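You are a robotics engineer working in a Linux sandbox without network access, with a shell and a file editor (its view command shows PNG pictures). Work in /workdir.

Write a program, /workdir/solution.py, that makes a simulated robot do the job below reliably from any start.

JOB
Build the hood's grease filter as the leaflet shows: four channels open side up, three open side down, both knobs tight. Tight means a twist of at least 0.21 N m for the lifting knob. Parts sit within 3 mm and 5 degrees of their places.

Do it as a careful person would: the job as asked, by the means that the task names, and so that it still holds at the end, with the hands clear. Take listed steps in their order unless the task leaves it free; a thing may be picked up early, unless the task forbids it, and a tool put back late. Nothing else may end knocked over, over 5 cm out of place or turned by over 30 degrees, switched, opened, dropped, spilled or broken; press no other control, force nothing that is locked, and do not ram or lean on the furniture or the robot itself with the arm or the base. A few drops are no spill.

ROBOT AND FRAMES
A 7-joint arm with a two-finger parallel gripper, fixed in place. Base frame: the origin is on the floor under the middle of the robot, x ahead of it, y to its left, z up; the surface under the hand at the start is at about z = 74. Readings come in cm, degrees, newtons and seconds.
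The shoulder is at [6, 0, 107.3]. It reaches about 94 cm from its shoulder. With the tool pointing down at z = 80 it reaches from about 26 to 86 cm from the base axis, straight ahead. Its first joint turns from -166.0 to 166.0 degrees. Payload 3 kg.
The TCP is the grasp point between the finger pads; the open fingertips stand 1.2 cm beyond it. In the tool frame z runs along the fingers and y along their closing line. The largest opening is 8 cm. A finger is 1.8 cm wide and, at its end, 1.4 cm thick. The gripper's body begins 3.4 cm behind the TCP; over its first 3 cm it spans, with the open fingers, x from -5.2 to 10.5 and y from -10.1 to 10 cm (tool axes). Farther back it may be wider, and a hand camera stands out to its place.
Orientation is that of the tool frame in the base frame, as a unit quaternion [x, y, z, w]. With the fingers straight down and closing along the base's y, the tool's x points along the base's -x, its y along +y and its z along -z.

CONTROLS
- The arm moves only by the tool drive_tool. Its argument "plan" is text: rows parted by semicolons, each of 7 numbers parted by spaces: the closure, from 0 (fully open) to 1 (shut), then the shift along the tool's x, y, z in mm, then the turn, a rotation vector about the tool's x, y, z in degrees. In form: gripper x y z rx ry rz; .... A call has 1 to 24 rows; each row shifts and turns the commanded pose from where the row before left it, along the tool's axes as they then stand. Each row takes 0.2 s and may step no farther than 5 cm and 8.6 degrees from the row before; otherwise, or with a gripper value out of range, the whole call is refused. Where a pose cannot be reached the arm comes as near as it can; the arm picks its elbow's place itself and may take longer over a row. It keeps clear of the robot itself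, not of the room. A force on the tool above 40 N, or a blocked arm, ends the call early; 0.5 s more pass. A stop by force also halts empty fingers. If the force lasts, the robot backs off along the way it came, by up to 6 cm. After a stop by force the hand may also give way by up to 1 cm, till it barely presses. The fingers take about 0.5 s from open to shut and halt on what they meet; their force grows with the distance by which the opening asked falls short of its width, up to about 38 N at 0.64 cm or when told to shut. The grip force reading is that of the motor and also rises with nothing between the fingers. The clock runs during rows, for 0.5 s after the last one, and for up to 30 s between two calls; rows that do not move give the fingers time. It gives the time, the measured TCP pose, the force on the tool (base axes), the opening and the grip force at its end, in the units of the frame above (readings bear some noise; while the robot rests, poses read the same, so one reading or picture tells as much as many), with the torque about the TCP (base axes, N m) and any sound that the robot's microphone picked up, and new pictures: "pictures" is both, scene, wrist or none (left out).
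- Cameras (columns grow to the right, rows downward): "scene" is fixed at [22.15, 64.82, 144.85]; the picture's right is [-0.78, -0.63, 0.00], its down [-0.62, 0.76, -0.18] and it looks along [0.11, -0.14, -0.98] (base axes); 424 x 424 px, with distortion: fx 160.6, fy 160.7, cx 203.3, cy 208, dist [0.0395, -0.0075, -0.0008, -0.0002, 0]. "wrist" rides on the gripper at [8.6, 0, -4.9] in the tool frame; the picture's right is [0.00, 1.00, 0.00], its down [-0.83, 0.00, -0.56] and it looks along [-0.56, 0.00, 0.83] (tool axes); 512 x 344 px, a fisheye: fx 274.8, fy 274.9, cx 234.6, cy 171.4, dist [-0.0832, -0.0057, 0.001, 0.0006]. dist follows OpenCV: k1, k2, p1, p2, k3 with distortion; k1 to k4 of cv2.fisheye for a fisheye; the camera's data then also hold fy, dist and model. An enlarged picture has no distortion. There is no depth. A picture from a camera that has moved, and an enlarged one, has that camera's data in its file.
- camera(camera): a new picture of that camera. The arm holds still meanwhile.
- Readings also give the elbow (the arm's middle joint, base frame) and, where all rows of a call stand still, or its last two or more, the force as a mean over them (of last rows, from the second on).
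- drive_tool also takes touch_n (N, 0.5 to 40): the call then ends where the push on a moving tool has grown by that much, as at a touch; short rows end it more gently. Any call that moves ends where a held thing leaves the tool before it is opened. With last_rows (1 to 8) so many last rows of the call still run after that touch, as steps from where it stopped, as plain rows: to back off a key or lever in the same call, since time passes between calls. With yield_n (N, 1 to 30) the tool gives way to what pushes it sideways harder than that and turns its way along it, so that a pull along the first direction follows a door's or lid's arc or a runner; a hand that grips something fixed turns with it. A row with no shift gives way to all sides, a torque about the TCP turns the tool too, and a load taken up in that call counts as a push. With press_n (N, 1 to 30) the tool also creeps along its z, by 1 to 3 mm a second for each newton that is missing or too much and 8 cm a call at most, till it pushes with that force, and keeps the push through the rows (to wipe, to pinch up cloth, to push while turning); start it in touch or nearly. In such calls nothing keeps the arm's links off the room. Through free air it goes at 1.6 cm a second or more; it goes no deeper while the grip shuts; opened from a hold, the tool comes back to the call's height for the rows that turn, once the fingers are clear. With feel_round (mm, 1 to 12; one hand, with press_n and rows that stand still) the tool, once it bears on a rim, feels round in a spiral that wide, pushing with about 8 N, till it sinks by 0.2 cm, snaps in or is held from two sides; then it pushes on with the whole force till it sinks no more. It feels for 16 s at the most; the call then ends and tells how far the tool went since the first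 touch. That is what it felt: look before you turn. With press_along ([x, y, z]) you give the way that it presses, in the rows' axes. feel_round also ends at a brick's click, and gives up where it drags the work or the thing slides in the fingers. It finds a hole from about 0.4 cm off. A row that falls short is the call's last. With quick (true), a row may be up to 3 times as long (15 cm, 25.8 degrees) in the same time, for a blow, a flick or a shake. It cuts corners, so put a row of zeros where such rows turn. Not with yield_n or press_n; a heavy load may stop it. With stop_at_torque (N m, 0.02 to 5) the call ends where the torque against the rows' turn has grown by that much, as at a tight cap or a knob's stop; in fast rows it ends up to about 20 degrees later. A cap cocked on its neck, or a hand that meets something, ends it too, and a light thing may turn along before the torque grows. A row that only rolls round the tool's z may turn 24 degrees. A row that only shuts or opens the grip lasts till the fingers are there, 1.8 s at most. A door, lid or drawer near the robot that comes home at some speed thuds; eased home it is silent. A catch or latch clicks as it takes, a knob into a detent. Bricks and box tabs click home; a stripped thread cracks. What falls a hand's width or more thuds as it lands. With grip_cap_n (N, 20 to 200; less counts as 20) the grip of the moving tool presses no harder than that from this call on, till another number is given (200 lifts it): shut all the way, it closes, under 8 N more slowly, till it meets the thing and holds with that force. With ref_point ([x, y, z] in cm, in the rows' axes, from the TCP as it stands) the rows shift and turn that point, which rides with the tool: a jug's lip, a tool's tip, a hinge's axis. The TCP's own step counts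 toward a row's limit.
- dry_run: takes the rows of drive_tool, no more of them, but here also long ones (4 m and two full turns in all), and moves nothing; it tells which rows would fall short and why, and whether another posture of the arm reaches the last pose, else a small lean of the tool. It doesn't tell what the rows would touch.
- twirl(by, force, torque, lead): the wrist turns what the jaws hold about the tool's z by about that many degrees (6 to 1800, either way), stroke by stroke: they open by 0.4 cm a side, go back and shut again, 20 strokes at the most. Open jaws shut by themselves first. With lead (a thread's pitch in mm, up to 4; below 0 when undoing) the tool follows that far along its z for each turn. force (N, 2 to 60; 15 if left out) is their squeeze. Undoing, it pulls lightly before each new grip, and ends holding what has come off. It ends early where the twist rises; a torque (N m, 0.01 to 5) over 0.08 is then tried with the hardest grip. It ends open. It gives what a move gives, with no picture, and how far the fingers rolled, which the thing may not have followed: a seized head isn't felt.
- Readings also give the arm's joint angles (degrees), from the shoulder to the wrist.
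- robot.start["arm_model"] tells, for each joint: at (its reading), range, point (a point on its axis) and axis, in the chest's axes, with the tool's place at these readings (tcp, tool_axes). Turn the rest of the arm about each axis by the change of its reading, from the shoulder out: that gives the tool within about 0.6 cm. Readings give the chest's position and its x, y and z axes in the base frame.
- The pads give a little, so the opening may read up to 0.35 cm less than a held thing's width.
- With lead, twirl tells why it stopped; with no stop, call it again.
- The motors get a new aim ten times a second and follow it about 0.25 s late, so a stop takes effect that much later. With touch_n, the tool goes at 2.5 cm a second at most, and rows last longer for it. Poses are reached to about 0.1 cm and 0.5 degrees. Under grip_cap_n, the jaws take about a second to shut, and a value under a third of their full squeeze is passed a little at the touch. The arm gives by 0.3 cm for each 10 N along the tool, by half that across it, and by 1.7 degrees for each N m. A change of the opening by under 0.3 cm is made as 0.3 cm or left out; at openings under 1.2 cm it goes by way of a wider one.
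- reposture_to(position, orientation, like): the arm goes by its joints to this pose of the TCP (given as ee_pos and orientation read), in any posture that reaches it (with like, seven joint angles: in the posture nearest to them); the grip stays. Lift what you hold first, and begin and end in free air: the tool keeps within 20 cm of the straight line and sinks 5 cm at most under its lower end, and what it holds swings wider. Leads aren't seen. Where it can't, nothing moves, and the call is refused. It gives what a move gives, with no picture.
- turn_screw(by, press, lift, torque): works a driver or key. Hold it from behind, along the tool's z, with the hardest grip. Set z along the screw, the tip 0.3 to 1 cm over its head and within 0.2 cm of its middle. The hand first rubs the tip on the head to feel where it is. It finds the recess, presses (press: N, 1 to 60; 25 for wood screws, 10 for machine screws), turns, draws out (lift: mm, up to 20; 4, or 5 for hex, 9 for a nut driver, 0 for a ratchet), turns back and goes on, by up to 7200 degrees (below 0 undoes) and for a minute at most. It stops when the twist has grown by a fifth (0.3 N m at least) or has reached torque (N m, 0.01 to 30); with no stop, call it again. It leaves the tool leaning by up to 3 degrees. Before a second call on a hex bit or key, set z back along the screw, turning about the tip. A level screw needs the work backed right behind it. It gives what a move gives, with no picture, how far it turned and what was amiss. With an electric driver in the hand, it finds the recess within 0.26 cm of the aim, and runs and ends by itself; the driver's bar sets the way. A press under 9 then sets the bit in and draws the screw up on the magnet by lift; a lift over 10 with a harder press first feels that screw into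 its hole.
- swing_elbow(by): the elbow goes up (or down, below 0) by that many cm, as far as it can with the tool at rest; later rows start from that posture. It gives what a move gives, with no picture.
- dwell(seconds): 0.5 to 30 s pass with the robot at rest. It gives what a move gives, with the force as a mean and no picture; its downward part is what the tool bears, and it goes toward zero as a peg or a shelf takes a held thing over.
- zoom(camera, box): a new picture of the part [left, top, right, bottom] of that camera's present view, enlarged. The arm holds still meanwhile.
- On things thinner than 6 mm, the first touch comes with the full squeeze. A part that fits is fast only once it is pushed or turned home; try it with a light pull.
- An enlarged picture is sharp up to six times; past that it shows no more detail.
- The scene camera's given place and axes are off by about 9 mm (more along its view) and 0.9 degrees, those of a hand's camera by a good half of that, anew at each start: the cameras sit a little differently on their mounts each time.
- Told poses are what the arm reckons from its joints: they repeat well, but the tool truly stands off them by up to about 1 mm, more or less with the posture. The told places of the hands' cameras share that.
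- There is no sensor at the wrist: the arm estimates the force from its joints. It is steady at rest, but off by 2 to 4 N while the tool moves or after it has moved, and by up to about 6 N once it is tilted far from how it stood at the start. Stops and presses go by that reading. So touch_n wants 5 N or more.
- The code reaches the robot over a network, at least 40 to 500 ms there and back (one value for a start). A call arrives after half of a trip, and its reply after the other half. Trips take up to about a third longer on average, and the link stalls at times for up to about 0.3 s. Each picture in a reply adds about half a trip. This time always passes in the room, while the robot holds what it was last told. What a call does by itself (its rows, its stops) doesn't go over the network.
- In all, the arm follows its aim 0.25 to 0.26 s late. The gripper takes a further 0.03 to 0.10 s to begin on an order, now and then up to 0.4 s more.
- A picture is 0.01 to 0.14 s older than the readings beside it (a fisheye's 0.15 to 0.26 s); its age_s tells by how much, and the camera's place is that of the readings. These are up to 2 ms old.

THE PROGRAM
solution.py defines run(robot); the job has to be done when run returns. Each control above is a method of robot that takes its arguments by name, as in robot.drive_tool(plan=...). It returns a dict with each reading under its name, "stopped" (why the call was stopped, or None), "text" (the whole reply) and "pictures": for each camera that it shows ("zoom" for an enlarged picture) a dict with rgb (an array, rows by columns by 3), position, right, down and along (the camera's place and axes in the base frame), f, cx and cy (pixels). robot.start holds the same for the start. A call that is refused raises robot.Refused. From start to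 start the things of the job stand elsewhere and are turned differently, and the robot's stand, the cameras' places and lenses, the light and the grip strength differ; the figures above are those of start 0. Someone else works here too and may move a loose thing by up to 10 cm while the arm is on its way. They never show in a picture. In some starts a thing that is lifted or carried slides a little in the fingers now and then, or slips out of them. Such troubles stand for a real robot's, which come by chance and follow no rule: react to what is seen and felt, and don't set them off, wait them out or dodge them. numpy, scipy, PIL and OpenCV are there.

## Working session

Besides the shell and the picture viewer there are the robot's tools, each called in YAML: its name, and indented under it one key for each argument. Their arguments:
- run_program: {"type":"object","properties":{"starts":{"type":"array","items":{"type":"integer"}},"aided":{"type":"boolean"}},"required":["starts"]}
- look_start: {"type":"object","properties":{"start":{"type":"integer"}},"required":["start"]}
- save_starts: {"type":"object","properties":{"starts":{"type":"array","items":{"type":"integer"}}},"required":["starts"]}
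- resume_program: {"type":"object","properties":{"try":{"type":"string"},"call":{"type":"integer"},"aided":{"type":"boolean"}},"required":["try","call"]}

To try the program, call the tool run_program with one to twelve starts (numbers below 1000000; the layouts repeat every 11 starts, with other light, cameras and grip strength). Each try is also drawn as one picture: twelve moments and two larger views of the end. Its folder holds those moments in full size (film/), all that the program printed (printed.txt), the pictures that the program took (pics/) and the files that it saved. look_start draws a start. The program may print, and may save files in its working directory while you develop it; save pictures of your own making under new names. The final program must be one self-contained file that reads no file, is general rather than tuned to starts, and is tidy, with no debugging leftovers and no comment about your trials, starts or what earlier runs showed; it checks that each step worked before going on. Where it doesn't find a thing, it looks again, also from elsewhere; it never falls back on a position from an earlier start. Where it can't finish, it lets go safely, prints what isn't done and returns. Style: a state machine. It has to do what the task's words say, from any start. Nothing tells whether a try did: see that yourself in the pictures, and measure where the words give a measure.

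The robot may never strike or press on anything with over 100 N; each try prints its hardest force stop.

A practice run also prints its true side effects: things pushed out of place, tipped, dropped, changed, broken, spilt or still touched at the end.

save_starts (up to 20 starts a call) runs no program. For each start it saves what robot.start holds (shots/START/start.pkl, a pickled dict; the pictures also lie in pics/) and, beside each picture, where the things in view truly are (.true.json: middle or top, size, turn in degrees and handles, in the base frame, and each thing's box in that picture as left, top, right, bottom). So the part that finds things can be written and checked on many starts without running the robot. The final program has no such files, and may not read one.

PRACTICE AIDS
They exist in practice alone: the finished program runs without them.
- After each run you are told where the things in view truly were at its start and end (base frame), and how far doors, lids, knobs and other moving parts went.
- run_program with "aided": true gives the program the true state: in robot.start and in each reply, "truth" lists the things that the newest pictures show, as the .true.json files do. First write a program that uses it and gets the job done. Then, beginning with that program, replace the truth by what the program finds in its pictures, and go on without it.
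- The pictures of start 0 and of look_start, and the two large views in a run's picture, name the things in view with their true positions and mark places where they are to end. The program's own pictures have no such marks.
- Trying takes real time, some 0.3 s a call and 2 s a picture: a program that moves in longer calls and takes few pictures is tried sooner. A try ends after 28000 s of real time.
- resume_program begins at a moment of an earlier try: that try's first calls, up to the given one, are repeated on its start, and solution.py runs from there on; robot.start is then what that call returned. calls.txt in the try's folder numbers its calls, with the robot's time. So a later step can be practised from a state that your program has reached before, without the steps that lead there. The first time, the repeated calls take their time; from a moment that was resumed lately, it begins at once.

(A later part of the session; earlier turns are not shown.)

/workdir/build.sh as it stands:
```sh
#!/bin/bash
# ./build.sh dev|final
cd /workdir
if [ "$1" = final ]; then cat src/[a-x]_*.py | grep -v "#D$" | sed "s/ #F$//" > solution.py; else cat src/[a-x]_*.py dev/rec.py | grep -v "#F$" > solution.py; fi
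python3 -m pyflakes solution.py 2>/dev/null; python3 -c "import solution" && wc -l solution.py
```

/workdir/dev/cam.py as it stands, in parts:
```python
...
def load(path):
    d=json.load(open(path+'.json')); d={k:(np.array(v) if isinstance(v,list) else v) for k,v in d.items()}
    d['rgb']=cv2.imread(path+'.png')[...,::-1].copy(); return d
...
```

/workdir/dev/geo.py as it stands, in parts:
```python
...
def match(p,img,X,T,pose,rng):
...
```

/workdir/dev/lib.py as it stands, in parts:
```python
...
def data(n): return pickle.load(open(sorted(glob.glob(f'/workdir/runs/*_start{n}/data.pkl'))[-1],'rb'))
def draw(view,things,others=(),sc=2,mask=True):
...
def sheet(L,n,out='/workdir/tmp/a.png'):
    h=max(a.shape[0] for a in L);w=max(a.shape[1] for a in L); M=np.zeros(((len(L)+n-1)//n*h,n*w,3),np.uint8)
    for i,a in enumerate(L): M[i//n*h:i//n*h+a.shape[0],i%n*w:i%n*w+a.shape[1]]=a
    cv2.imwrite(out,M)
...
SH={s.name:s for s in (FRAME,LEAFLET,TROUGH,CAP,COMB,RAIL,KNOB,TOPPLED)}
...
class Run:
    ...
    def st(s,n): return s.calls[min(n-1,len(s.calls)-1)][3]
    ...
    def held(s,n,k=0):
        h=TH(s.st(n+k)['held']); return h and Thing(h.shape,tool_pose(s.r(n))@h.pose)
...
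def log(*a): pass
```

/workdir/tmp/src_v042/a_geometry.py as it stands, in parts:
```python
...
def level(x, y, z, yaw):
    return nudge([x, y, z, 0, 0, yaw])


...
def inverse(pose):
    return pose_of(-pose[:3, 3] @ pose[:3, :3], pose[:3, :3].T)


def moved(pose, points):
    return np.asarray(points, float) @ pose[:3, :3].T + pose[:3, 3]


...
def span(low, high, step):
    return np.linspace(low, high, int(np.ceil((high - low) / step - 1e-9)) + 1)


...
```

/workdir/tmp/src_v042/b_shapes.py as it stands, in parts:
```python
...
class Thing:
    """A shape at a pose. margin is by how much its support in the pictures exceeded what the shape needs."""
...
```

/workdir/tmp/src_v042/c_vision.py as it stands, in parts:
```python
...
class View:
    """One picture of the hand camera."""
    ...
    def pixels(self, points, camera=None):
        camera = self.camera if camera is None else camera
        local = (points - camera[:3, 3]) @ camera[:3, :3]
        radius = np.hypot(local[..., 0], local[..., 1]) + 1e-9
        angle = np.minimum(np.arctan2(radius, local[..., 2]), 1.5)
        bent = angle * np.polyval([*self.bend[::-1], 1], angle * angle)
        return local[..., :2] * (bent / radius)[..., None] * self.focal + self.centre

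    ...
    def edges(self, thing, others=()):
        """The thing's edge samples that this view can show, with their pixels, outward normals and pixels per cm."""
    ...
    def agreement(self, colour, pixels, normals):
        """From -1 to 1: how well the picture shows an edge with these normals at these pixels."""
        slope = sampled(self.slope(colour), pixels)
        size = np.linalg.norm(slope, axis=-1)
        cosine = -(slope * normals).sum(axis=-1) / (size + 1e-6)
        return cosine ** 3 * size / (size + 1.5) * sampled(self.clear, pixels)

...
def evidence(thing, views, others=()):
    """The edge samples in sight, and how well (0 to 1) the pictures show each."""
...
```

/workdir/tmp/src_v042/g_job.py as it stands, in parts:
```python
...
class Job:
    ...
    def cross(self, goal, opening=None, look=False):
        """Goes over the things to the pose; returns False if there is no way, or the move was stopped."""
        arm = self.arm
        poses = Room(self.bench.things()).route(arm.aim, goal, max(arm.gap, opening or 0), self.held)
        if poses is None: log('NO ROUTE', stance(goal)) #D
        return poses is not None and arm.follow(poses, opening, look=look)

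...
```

View /workdir/runs/042_start60/film.png

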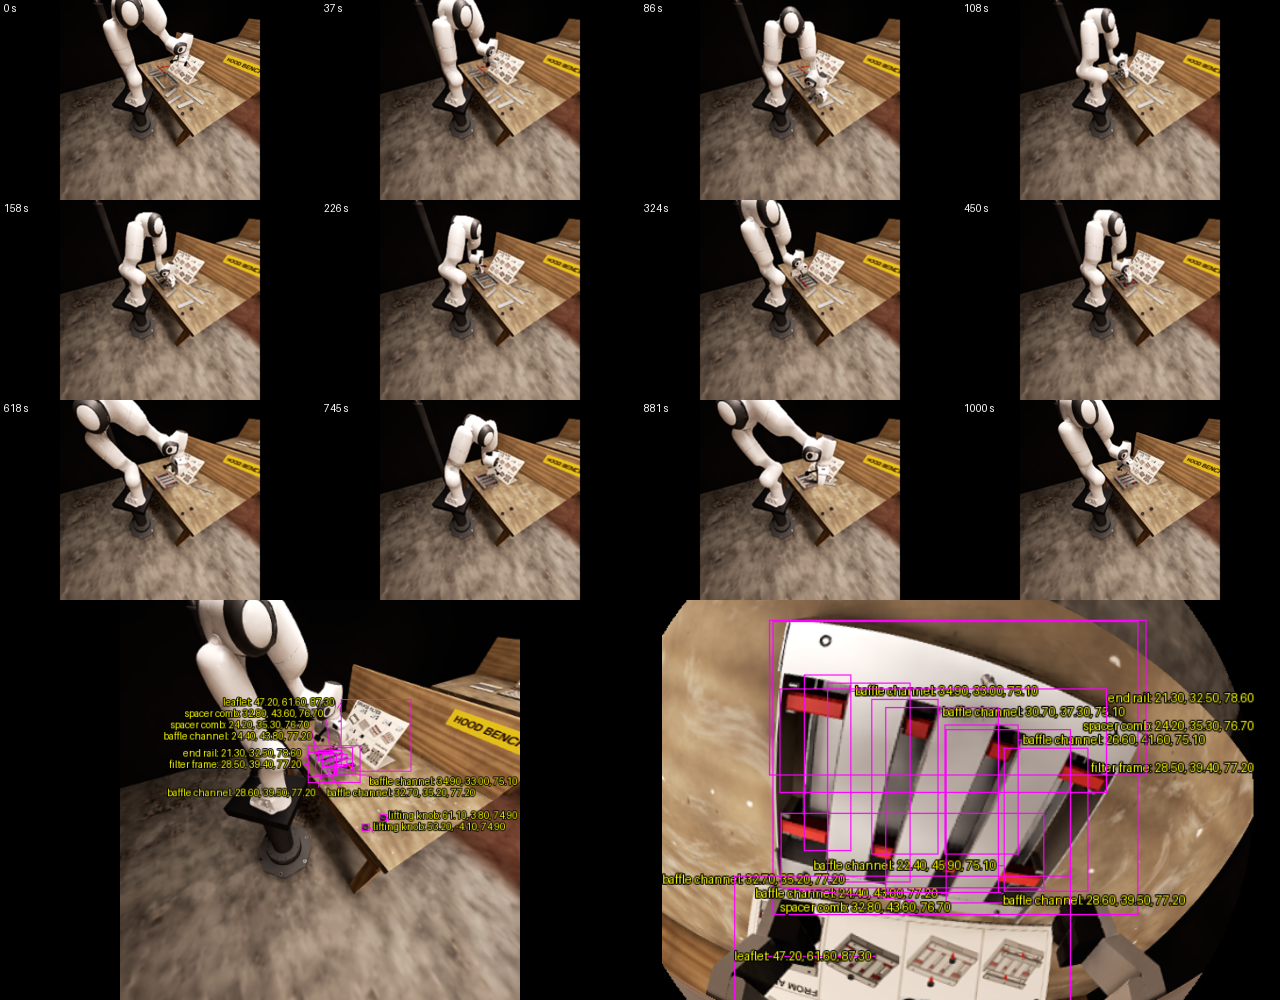

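```bash
cd /workdir; ls runs/042_start60/pics | grep png | tail -110 | tr '\n' ' '; sed -n '225,300p' runs/042_start60/calls.txt | tr '\n' ';'; cat dev/mk.py
```

```text
078_wrist.png 079_wrist.png 080_wrist.png 083_wrist.png 089_wrist.png 090_wrist.png 104_wrist.png 105_wrist.png 108_wrist.png 110_wrist.png 116_wrist.png 119_wrist.png 129_wrist.png 130_wrist.png 131_wrist.png 134_wrist.png 139_wrist.png 141_wrist.png 142_wrist.png 158_wrist.png 159_wrist.png 161_wrist.png 168_wrist.png 169_wrist.png 171_wrist.png 179_wrist.png 180_wrist.png 181_wrist.png 197_wrist.png 199_wrist.png 200_wrist.png 202_wrist.png 208_wrist.png 209_wrist.png 222_wrist.png 223_wrist.png 224_wrist.png 226_wrist.png 232_wrist.png 233_wrist.png 249_wrist.png 250_wrist.png 251_wrist.png 253_wrist.png 263_wrist.png 264_wrist.png 271_wrist.png 272_wrist.png 273_wrist.png 276_wrist.png 282_wrist.png 284_wrist.png 285_wrist.png 301_wrist.png 302_wrist.png 307_wrist.png 309_wrist.png 315_wrist.png 317_wrist.png 318_wrist.png 337_wrist.png 338_wrist.png 359_wrist.png 360_wrist.png 379_wrist.png 380_wrist.png 381_wrist.png 382_wrist.png 383_wrist.png 384_wrist.png 385_wrist.png 386_wrist.png 387_wrist.png 388_wrist.png 389_wrist.png 390_wrist.png 391_wrist.png 392_wrist.png 393_wrist.png 394_wrist.png 396_wrist.png 397_wrist.png 398_wrist.png 399_wrist.png 400_wrist.png 401_wrist.png 402_wrist.png 403_wrist.png 404_wrist.png 405_wrist.png 406_wrist.png 407_wrist.png 408_wrist.png 409_wrist.png 410_wrist.png 411_wrist.png 413_wrist.png 414_wrist.png 415_wrist.png 416_wrist.png 417_wrist.png 418_wrist.png 419_wrist.png 420_wrist.png 421_wrist.png 422_wrist.png 423_wrist.png 424_wrist.png 425_wrist.png 433_wrist.png 225 543.1 s drive_tool;226 544.8 s drive_tool;227 546.6 s drive_tool;228 548.0 s drive_tool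;229 550.0 s drive_tool;230 554.1 s drive_tool;231 556.0 s drive_tool;232 559.8 s drive_tool;233 561.8 s drive_tool;234 563.0 s drive_tool;235 567.1 s drive_tool;236 568.7 s drive_tool;237 570.6 s drive_tool;238 572.2 s drive_tool;239 577.8 s drive_tool;240 581.0 s drive_tool;241 582.9 s drive_tool;242 584.5 s drive_tool;243 586.8 s drive_tool;244 588.2 s drive_tool;245 589.5 s drive_tool;246 590.7 s drive_tool;247 592.0 s drive_tool;248 593.4 s drive_tool;249 594.7 s drive_tool;250 596.0 s drive_tool;251 597.2 s drive_tool;252 598.5 s drive_tool;253 602.3 s drive_tool;254 603.9 s drive_tool;255 605.8 s drive_tool;256 607.3 s drive_tool;257 609.4 s drive_tool;258 615.2 s drive_tool;259 616.1 s drive_tool;260 618.0 s reposture_to;261 621.8 s drive_tool;262 623.7 s drive_tool;263 627.6 s drive_tool;264 629.5 s drive_tool;265 630.7 s drive_tool;266 634.8 s drive_tool;267 636.5 s drive_tool;268 638.3 s drive_tool;269 640.0 s drive_tool;270 645.7 s drive_tool;271 647.3 s drive_tool;272 649.3 s drive_tool;273 650.7 s drive_tool;274 653.0 s drive_tool;275 654.5 s drive_tool;276 655.8 s drive_tool;277 657.0 s drive_tool;278 658.3 s drive_tool;279 659.5 s drive_tool;280 661.2 s drive_tool;281 663.4 s drive_tool;282 664.5 s drive_tool;283 681.5 s drive_tool;284 682.6 s drive_tool;285 699.4 s drive_tool;286 700.5 s drive_tool;287 702.3 s drive_tool;288 703.8 s drive_tool;289 705.8 s drive_tool;290 707.8 s drive_tool;291 710.0 s drive_tool;292 713.0 s drive_tool;293 714.5 s drive_tool;294 715.8 s drive_tool;295 717.0 s drive_tool;296 718.3 s drive_tool;297 719.5 s drive_tool;298 720.8 s drive_tool;299 722.0 s drive_tool;300 723.3 s drive_tool;# python3 dev/mk.py RUN CALL snippet : solution.py that restores the job's state after that call and runs the snippet (job, arm, bench)
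exec(open('/workdir/dev/lib.py').read())
R=Run(sys.argv[1]); n=int(sys.argv[2]); st=R.st(n+1)
def lit(v):
    if isinstance(v,np.ndarray): return 'np.array(%r)'%v.tolist()
    if isinstance(v,dict): return '{'+','.join('%r:%s'%(k,lit(a)) for k,a in v.items())+'}'
    if isinstance(v,(list,tuple)): return '['+','.join(map(lit,v))+']'
    return repr(float(v)) if isinstance(v,np.floating) else repr(v)
snip=sys.argv[3]; snip=open(snip).read() if os.path.exists(snip) else snip
os.system('cd /workdir; ./build.sh dev >/dev/null')
op=R.calls[n-1][1].get('plan'); op=8*(1-float(op.split(';')[-1].split()[0])) if op else R.r(n)['finger_gap']
open('/workdir/solution.py','a').write('''
ST=%s; TOLD=%s; OPENING=%r
def run(robot):
    SH={s.name:s for s in (FRAME,LEAFLET,TROUGH,CAP,COMB,RAIL,KNOB,TOPPLED)}; TH=lambda t: t and Thing(SH[t[0]],t[1],t[2] if len(t)>2 else .2)
    seat=lambda t: t and [s for step in STEPS for s in step if s.shape.name==t[0] and np.allclose(s.pose,t[1])][0]
    def init(s,r): s.told=TOLD; s.mount=ST['mount']
    Eye.__init__=init
    robot=Recorder(robot); robot.start.setdefault('pictures',{}); self=job=Job(robot); arm=job.arm; bench=job.bench; arm.opening=OPENING
    bench.frame,bench.leaflet,bench.loose,bench.filled,job.held=TH(ST['frame']),TH(ST['leaflet']),[TH(t) for t in ST['loose'] if t[0] in SH],[seat(t) for t in ST['filled']],TH(ST['held']); bench.widen()
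    bench.frame=Thing(assembled(bench.filled),bench.frame.pose)
    if ST.get('outline') is not None: bench.outline=ST['outline'].astype(np.float32)
    if p:=ST['plan']:
        part=TH(p[0]); part=min([q for q in bench.loose if np.linalg.norm(q.place-part.place)<1]+[part],key=lambda q:q is part)
        job.plan=Plan(part,p[4] if len(p)>4 else 0,p[1],seat(p[2]),p[3])
    try:
%s
    finally: robot.save()
'''%(lit(st),lit(R.eye.told),op,'\n'.join('        '+l for l in snip.split('\n'))))
print(st['state'],len(st['filled']),st['held'] and st['held'][0],R.r(n)['ee_pos'])
```

```bash
cd /workdir; cat > tmp/v3.py <<'E'
exec(open('/workdir/dev/lib.py').read())
import json
L=[]
for n in (301,309,315,317,318,337,338,359,360,379,425,433):
    im=cv2.imread(f'runs/042_start60/pics/{n:03d}_wrist.png'); cv2.putText(im,str(n),(4,20),0,.7,(0,255,255),2); L.append(im)
sheet(L,3)
print(open('runs/042_start60/pics/317_wrist.json').read()[:600])
E
python3 tmp/v3.py; sed -n '300,380p' runs/042_start60/calls.txt | tr '\n' ';'
```

```text
{"position": [42.98, 32.46, 88.76], "right": [-0.7183, -0.6957, -0.0068], "down": [-0.5779, 0.5912, 0.5626], "along": [-0.3874, 0.4081, -0.8266], "f": 274.8, "cx": 234.6, "cy": 171.4, "fy": 274.9, "dist": [-0.0832, -0.0057, 0.001, 0.0006], "model": "fisheye", "age_s": 0.242}
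300 723.3 s drive_tool;301 724.6 s drive_tool;302 726.9 s drive_tool;303 727.9 s drive_tool;304 745.0 s drive_tool;305 746.0 s drive_tool;306 762.9 s drive_tool;307 763.9 s drive_tool;308 765.8 s drive_tool;309 767.2 s drive_tool;310 769.3 s drive_tool;311 771.2 s drive_tool;312 772.9 s drive_tool;313 775.4 s drive_tool;314 776.8 s drive_tool;315 778.1 s drive_tool;316 779.3 s drive_tool;317 780.6 s drive_tool;318 782.1 s drive_tool;319 784.4 s drive_tool;320 785.5 s drive_tool;321 802.3 s drive_tool;322 803.4 s drive_tool;323 820.4 s drive_tool;324 821.5 s drive_tool;325 823.3 s drive_tool;326 824.8 s drive_tool;327 832.7 s drive_tool;328 834.4 s drive_tool;329 836.7 s drive_tool;330 839.1 s drive_tool;331 841.4 s drive_tool;332 843.5 s drive_tool;333 850.1 s drive_tool;334 852.4 s drive_tool;335 854.8 s drive_tool;336 857.1 s drive_tool;337 858.8 s drive_tool;338 865.4 s drive_tool;339 867.8 s drive_tool;340 870.1 s drive_tool;341 872.5 s drive_tool;342 874.2 s drive_tool;343 880.8 s drive_tool;344 883.1 s drive_tool;345 885.5 s drive_tool;346 887.8 s drive_tool;347 889.5 s drive_tool;348 896.1 s drive_tool;349 898.4 s drive_tool;350 900.8 s drive_tool;351 903.1 s drive_tool;352 904.8 s drive_tool;353 911.4 s drive_tool;354 913.8 s drive_tool;355 916.1 s drive_tool;356 918.5 s drive_tool;357 920.2 s drive_tool;358 926.8 s drive_tool;359 929.1 s drive_tool;360 931.4 s drive_tool;361 933.8 s drive_tool;362 935.5 s drive_tool;363 942.1 s drive_tool;364 944.4 s drive_tool;365 946.8 s drive_tool;366 949.1 s drive_tool;367 950.8 s drive_tool;368 957.4 s drive_tool;369 959.7 s drive_tool;370 962.1 s drive_tool;371 964.4 s drive_tool;372 966.1 s drive_tool;373 987.6 s drive_tool;374 989.1 s drive_tool;375 990.9 s drive_tool;376 992.9 s drive_tool;377 996.2 s drive_tool;378 997.9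 s reposture_to;379 999.9 s drive_tool;
```

View /workdir/tmp/a.png

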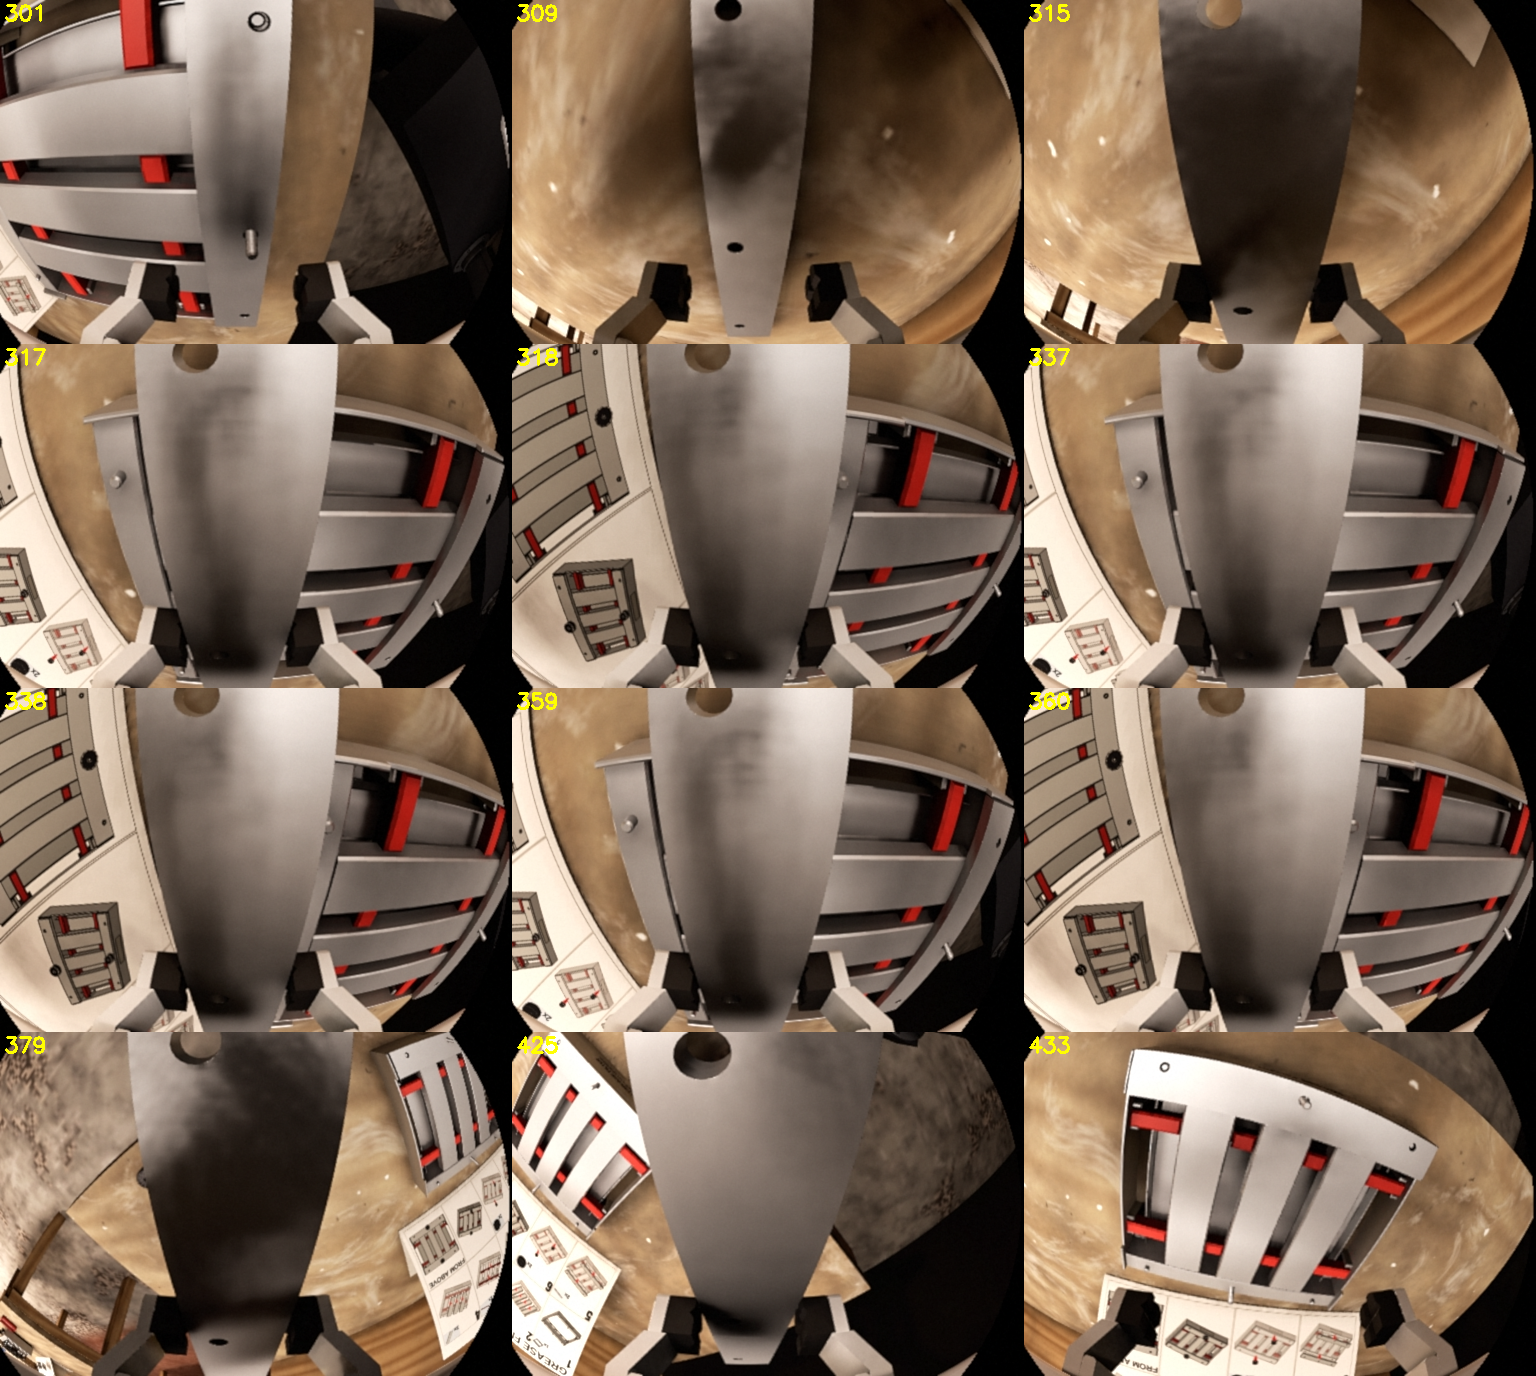

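```bash
cd /workdir; ./build.sh dev
```

```text
1730 solution.py
```

run_program:
  starts: [60]
  aided: false

```text
start 60: the program ran to its end; ended at 1010 s after 390 calls; force stops 0; side effects: gf rail0 on the floor; picture: runs/043_start60/film.png
truly, at the start (base frame, cm): 
truly, at the end (base frame, cm): filter frame middle [28.5, 39.4, 77.2], turned -46.0 degrees; baffle channel middle [30.7, 37.3, 75.1], turned 134.0 degrees; baffle channel middle [22.3, 46.0, 75.1], turned 134.0 degrees; baffle channel middle [26.4, 41.7, 75.1], turned -46.0 degrees; baffle channel middle [34.8, 33.0, 75.1], turned 134.0 degrees; baffle channel middle [32.7, 35.2, 77.2], turned 134.0 degrees; baffle channel middle [24.4, 43.7, 77.2], turned 134.0 degrees; baffle channel middle [28.6, 39.5, 77.2], turned 134.0 degrees; spacer comb middle [24.2, 35.3, 76.7], turned -46.0 degrees; end rail middle [-1.7, 28.4, 3.8], turned 80.0 degrees; spacer comb middle [32.8, 43.6, 76.7], turned 134.0 degrees; end rail middle [21.2, 32.4, 78.6], turned 134.0 degrees; lifting knob middle [61.1, 3.8, 74.9], turned 31.0 degrees; lifting knob middle [53.2, -4.1, 74.9], turned -142.0 degrees; leaflet middle [47.2, 61.6, 87.3], turned -42.0 degrees
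Not fitted: end rail, lifting knob, lifting knob
```

```bash
cd /workdir; head -8 runs/043_start60/log.txt | cut -c1-330; awk '$1>=232 && $1<=345' runs/043_start60/log.txt | cut -c1-240
```

```text
0 == FIND_FRAME 0
3 == CALIBRATE 0
12 calibrated [28.46 39.37 74.00 0.00 0.00 -45.95] 9 d[-0.13 -0.04 0.47 -0.60 -0.03 -0.12] [0.88 0.78 0.85 0.83 0.79 0.83 0.80 0.86 0.89]
12 == SURVEY 0
18 untwist [48.30 -37.30 35.90 154.30 24.50 60.00 -19.80]
21 parts 0.87 e up)[44.1 12.8]0.42 e up)[14.4 50.3]0.39  rail[62.7 21.3]0.36 down)[38.3 20.9]0.36 down)[55.2  8.3]0.35 down)[ 8.  53.9]0.32 e up)[ 3.5 59.4]0.32  comb[14.5 67.9]0.29  rail[73.7 37.8]0.25  comb[23.9 80.9]0.25 e up)[-5.5 69.2]0.21  knob[61.   3.8]0.17  knob[53.1 -4.1]0.17  knob[-17.1  20.6]0.05 e up)[-19.7  64.5]0.
21 == CHOOSE 0
21 == PICK 0
239 gripped 3.56 34.30 d[-0.03 -0.02 -0.05 0.00 0.00 -0.29]
241 held d[-0.17 -0.02 0.03 0.01 0.00 -0.21] 0.69
241 == CARRY 9
243 held d[-0.17 -0.01 0.07 0.01 0.00 -0.17] 0.53
244 held d[-0.17 -0.00 0.08 0.01 0.00 -0.13] 0.55
244 frame d[-0.05 -0.08 0.00 0.00 0.00 0.12] [0.65 0.83]
244 == INSERT 9
256 inserted end rail [0.00 -10.10 4.10] 0.11 0.08 d[-0.03 -0.02 -0.11 -0.05 -0.10 0.25] [0.40 0.30 -3.40]
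257 == VERIFY 9
260 verify 2 d[0.04 -0.02 0.13 -0.82 -0.05 -0.27] 0.17 0.71
260 == CHOOSE 10
260 == PICK 10
260 untwist [17.50 -28.60 57.40 173.40 48.60 32.80 -106.40]
264 again end rail d[0.01 -0.06 0.00 0.00 0.00 0.04] 0.35
266 again end rail d[-0.05 -0.04 0.00 0.00 0.00 -0.15] 0.27
269 gripped 3.56 34.00 d[0.03 -0.02 0.04 -0.00 -0.00 -0.27]
271 held d[0.06 -0.00 0.10 0.00 0.00 -0.03] 0.49
271 == CARRY 10
273 held d[0.09 0.00 0.17 0.00 -0.00 0.11] 0.53
274 held d[1.19 0.01 0.17 0.00 -0.00 0.07] 0.39
274 frame d[-0.01 -0.06 0.00 0.00 0.00 -0.05] [0.85 0.76]
274 == INSERT 10
284 inserted end rail [0.00 10.10 4.10] 2.51 0.17 d[-0.06 -0.04 -2.51 -0.03 -0.36 0.14] [-2.10 -0.30 -0.60]
286 PRESSED 2.34 d[-0.05 -0.04 -2.51 0.26 0.02 -0.01]
288 FELT 2.33 d[-0.08 0.31 -2.50 0.32 -0.13 -0.01]
290 FELT 2.35 d[-0.05 0.65 -2.52 -0.07 -0.47 0.14]
291 SETBACK The end rail did not go in.
293 == CARRY 10
294 held d[1.19 0.00 0.18 0.00 -0.00 0.03] 0.53
295 held d[2.39 0.01 0.18 0.00 -0.00 -0.01] 0.38
295 frame d[0.01 0.01 0.00 0.00 0.00 0.13] [0.84 0.75]
295 == INSERT 10
307 inserted end rail [0.00 10.10 4.10] 2.51 0.18 d[-0.06 0.04 -2.51 0.00 0.00 -0.04] [-1.20 -1.20 -0.70]
309 PRESSED 2.32 d[-0.06 0.01 -2.50 0.04 0.11 -0.04]
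311 FELT 2.31 d[-0.14 0.46 -2.49 0.32 -0.13 0.11]
313 FELT 2.34 d[-0.18 0.84 -2.52 0.26 0.02 0.21]
314 SETBACK The end rail did not go in.
316 == CARRY 10
317 held d[2.39 0.01 0.22 0.00 -0.00 -0.07] 0.53
318 held d[3.59 0.01 0.23 -0.00 -0.00 -0.13] 0.40
318 frame d[0.00 -0.02 0.00 0.00 0.00 -0.18] [0.84 0.75]
318 == INSERT 10
328 inserted end rail [0.00 10.10 4.10] 2.55 0.23 d[0.01 0.00 -2.55 0.02 -0.25 -0.06] [-1.20 -1.40 -0.50]
330 PRESSED 2.30 d[-0.03 -0.01 -2.53 0.15 0.06 0.04]
332 FELT 2.22 d[-0.15 0.32 -2.45 -0.04 -0.10 -0.06]
334 FELT 2.08 d[-0.35 0.56 -2.31 -0.04 -0.10 1.79]
335 SETBACK The end rail did not go in.
337 == CARRY 10
337 == PUT_DOWN 10
337 SETBACK The table has no room for the end rail.
337 == SURVEY 10
343 == PUT_DOWN 10
343 SETBACK The table has no room for the end rail.
343 == SURVEY 10
```

```bash
cd /workdir; ls -d runs/*/data.pkl | tr '\n' ' '; cat > tmp/h1.py <<'E'
exec(open('/workdir/dev/lib.py').read())
import re
out=[]
for d in sorted(glob.glob('runs/0[34][0-9]_start*/data.pkl')):
    name=d.split('/')[1]
    if name[:3] not in ('035','041','043'): continue
    R=Run(name)
    for l in open(R.dir+'/log.txt'):
        m=re.match(r'(\d+) held d\[(.*)\] (\S+)',l)
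        if m:
            n=int(m[1]); st=R.st(n); st2=R.st(n+1)
            if not st['held'] or 'knob' in st['held'][0]: continue
            r=R.r(n)
            out.append(dict(name=name,n=n,reply={k:r[k] for k in ('pictures','finger_gap','ee_pos','orientation')},held=st['held'],after=st2['held'],grip=st['plan'][1],mount=st['mount'],told=R.eye.told,log=l.strip()))
    print(name,len(out),flush=True)
pickle.dump(out,open('tmp/held.pkl','wb'))
E
python3 tmp/h1.py | tail -1; ls -la tmp/held.pkl
```

```text
runs/008_start11/data.pkl runs/008_start12/data.pkl runs/008_start13/data.pkl runs/008_start17/data.pkl runs/008_start20/data.pkl runs/009_start14/data.pkl runs/009_start15/data.pkl runs/009_start16/data.pkl runs/009_start18/data.pkl runs/009_start19/data.pkl runs/009_start21/data.pkl runs/012_start20/data.pkl runs/013_start12/data.pkl runs/013_start14/data.pkl runs/013_start15/data.pkl runs/013_start16/data.pkl runs/014_start20/data.pkl runs/015_start20/data.pkl runs/016_start22/data.pkl runs/016_start23/data.pkl runs/017_start20/data.pkl runs/018_start24/data.pkl runs/018_start25/data.pkl runs/018_start26/data.pkl runs/018_start27/data.pkl runs/018_start28/data.pkl runs/018_start29/data.pkl runs/018_start30/data.pkl runs/018_start31/data.pkl runs/018_start32/data.pkl runs/019_start32/data.pkl runs/020_start32/data.pkl runs/021_start32/data.pkl runs/022_start32/data.pkl runs/023_start0/data.pkl runs/023_start1/data.pkl runs/023_start10/data.pkl runs/023_start2/data.pkl runs/023_start3/data.pkl runs/023_start4/data.pkl runs/023_start5/data.pkl runs/023_start6/data.pkl runs/023_start7/data.pkl runs/023_start8/data.pkl runs/023_start9/data.pkl runs/024_start5/data.pkl runs/026_start2/data.pkl runs/027_start2/data.pkl runs/028_start2/data.pkl runs/029_start2/data.pkl runs/030_start2/data.pkl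 runs/031_start2/data.pkl runs/032_start2/data.pkl runs/033_start0/data.pkl runs/033_start1/data.pkl runs/033_start10/data.pkl runs/033_start2/data.pkl runs/033_start3/data.pkl runs/033_start4/data.pkl runs/033_start5/data.pkl runs/033_start6/data.pkl runs/033_start7/data.pkl runs/033_start8/data.pkl runs/033_start9/data.pkl runs/034_start3/data.pkl runs/035_start33/data.pkl runs/035_start34/data.pkl runs/035_start35/data.pkl runs/035_start36/data.pkl runs/035_start37/data.pkl runs/035_start38/data.pkl runs/035_start39/data.pkl runs/035_start40/data.pkl runs/035_start41/data.pkl runs/035_start42/data.pkl runs/035_start43/data.pkl runs/036_start43/data.pkl runs/037_start43/data.pkl runs/038_start43/data.pkl runs/039_start43/data.pkl runs/040_start43/data.pkl runs/041_start44/data.pkl runs/041_start45/data.pkl runs/041_start46/data.pkl runs/041_start47/data.pkl runs/041_start48/data.pkl runs/041_start49/data.pkl runs/041_start50/data.pkl runs/041_start51/data.pkl runs/041_start52/data.pkl runs/041_start53/data.pkl runs/041_start54/data.pkl runs/043_start60/data.pkl 043_start60 625
-rw-r--r-- 1 agent agent 330982533 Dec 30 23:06 tmp/held.pkl
```

```bash
cd /workdir; cat > tmp/h2.py <<'E'
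exec(open('/workdir/dev/lib.py').read())
H=pickle.load(open('tmp/held.pkl','rb'))
class E: pass
def vw(h):
    e=E(); e.mount=h['mount']; e.told=h['told']; return View(e,h['reply'])
def al(h,v,fit): return (inverse(inverse(h['grip']))@inverse(v.tool)@fit.pose)[:3,3]
E
cat > tmp/h3.py <<'E'
exec(open('/workdir/tmp/h2.py').read())
L=[]
for h in H:
    if h['name']=='043_start60' and h['n'] in (271,273,274):
        v=vw(h); p=Thing(SH[h['held'][0]],v.tool@h['held'][1]); L.append(draw(v,[p],sc=2))
        rows,px,nr,sc=v.edges(p); cross=np.abs(rows[:,3])<.9; print(h['log'],cross.sum(),len(rows))
        for sel in (cross,~cross):
            print(np.array([v.agreement('metal',v.pixels(moved(p.pose,rows[sel,:3]+[s,0,0])),nr[sel]).sum() for s in span(-1.2,1.2,.1)]).round(1))
sheet(L,2)
E
python3 tmp/h3.py
```

```text
271 held d[0.06 -0.00 0.10 0.00 0.00 -0.03] 0.49 15 70
[ 0.6 -0.6 -2.  -1.8 -2.4 -2.6 -2.9 -1.9  1.2  4.9  6.9  7.4  7.7  4.   0.9 -0.6 -2.6 -3.1 -2.7 -1.8 -0.8 -1.4 -1.5 -1.  -0.7]
[-2.4 -2.7 -3.3 -2.2 -2.3 -2.2 -2.9 -1.5 -1.4 -1.7 -1.1  0.7  0.2 -0.6 -2.   0.   0.1 -0.1 -1.3  0.4  0.7  0.1 -1.1  0.4  0.8]
273 held d[0.09 0.00 0.17 0.00 -0.00 0.11] 0.53 15 69
[ 2.1  2.2  2.7  3.1  1.5  0.1 -1.1 -1.1 -1.9 -2.4 -2.7 -0.8  3.6  3.6  1.4 -0.5 -0.4  0.2  0.4  0.6  0.7  0.6  0.6  0.5  0.3]
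[ 6.2  7.8 12.5 11.3  7.7  9.3 13.5 12.4  9.2 10.9 15.8 15.4 11.8 11.3 15.2 14.9 11.7 12.2 15.1 13.  10.1  9.8 12.5 10.8  8.7]
274 held d[1.19 0.01 0.17 0.00 -0.00 0.07] 0.39 15 67
[ 1.9  0.9  0.5  1.   1.7  0.9  0.4 -0.9 -1.4 -1.3 -1.6 -1.9  2.8  1.4  0.9 -0.2  0.4  1.   1.3  0.9  0.2  0.4  0.7  0.5  0.1]
[-10.4 -11.2  -9.5  -9.9  -9.8 -11.3  -9.3  -9.9  -9.7 -11.1  -7.8  -8.1  -7.1  -9.   -6.9  -6.1  -5.9  -5.8  -4.2  -3.3  -3.5  -3.3  -2.6  -1.   -0.9]
```

View /workdir/tmp/a.png

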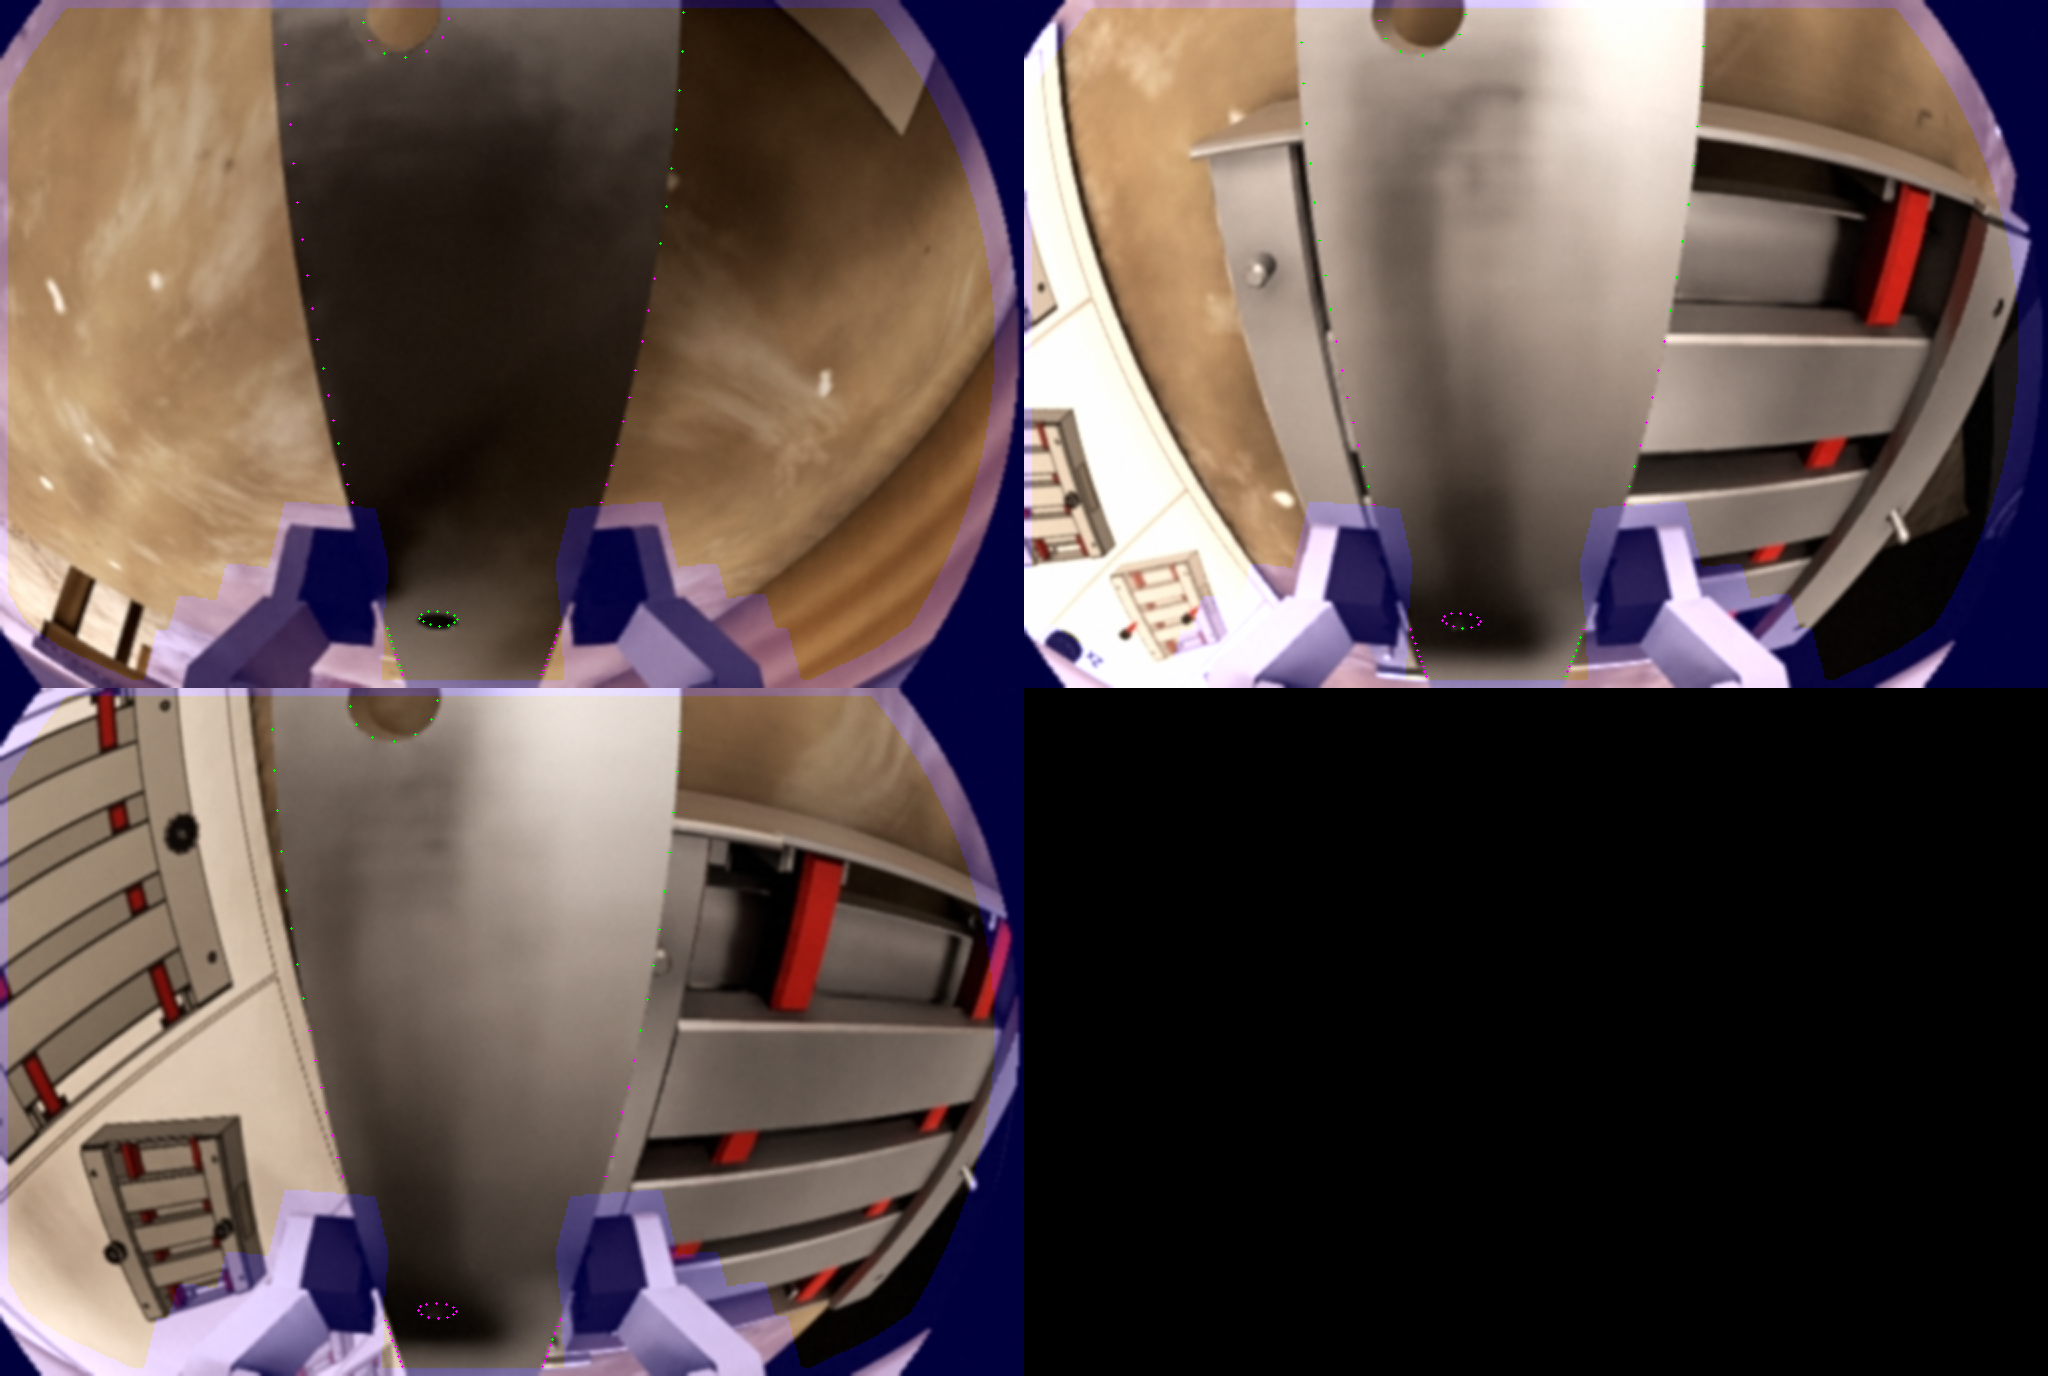

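```bash
cd /workdir; cat > tmp/h4.py <<'E'
exec(open('/workdir/tmp/h2.py').read())
# profiles of cross-edge evidence along the part, for each view
S=span(-2.4,2.4,.1); out=[]
for h in H:
    v=vw(h); p=Thing(SH[h['held'][0]],v.tool@h['held'][1]); a=Thing(p.shape,v.tool@h['after'][1]) if h['after'] else p
    jump=(inverse(p.pose)@a.pose)[0,3]
    base=a if abs(jump)<.3 else p
    rows=[]
    for z in (0,-.2,.2):
      row=[]
      for s in S:
        smp,val=evidence(Thing(p.shape,base.pose@level(s,0,z,0)),[v]); w=smp[:,6]**2*(np.abs(smp[:,3])<.9); row.append((val@w,w.sum()))
      rows.append(row)
    out.append((h['name'],h['n'],p.shape.name,jump,np.array(rows)))
    if abs(jump)>=.3: print(h['name'],p.shape.name,h['log'],round(jump,2),flush=True)
pickle.dump(out,open('tmp/prof.pkl','wb'))
E
time python3 tmp/h4.py
```

```text
035_start36 end rail 295 held d[-0.68 0.04 -0.13 0.29 -0.16 -0.13] 0.73 -0.65
035_start36 end rail 305 held d[-0.06 0.04 -0.41 0.29 -0.16 -0.16] 0.62 0.62
035_start37 spacer comb 119 held d[0.32 0.01 -0.08 0.20 -0.29 0.37] 0.74 0.3
035_start37 spacer comb 131 held d[-0.35 -0.01 -0.08 0.22 -0.28 0.02] 0.72 -0.63
043_start60 end rail 274 held d[1.19 0.01 0.17 0.00 -0.00 0.07] 0.39 1.1
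043_start60 end rail 295 held d[2.39 0.01 0.18 0.00 -0.00 -0.01] 0.38 1.2
043_start60 end rail 318 held d[3.59 0.01 0.23 -0.00 -0.00 -0.13] 0.40 1.2
real	0m33.755s
user	0m33.546s
sys	0m0.331s
```

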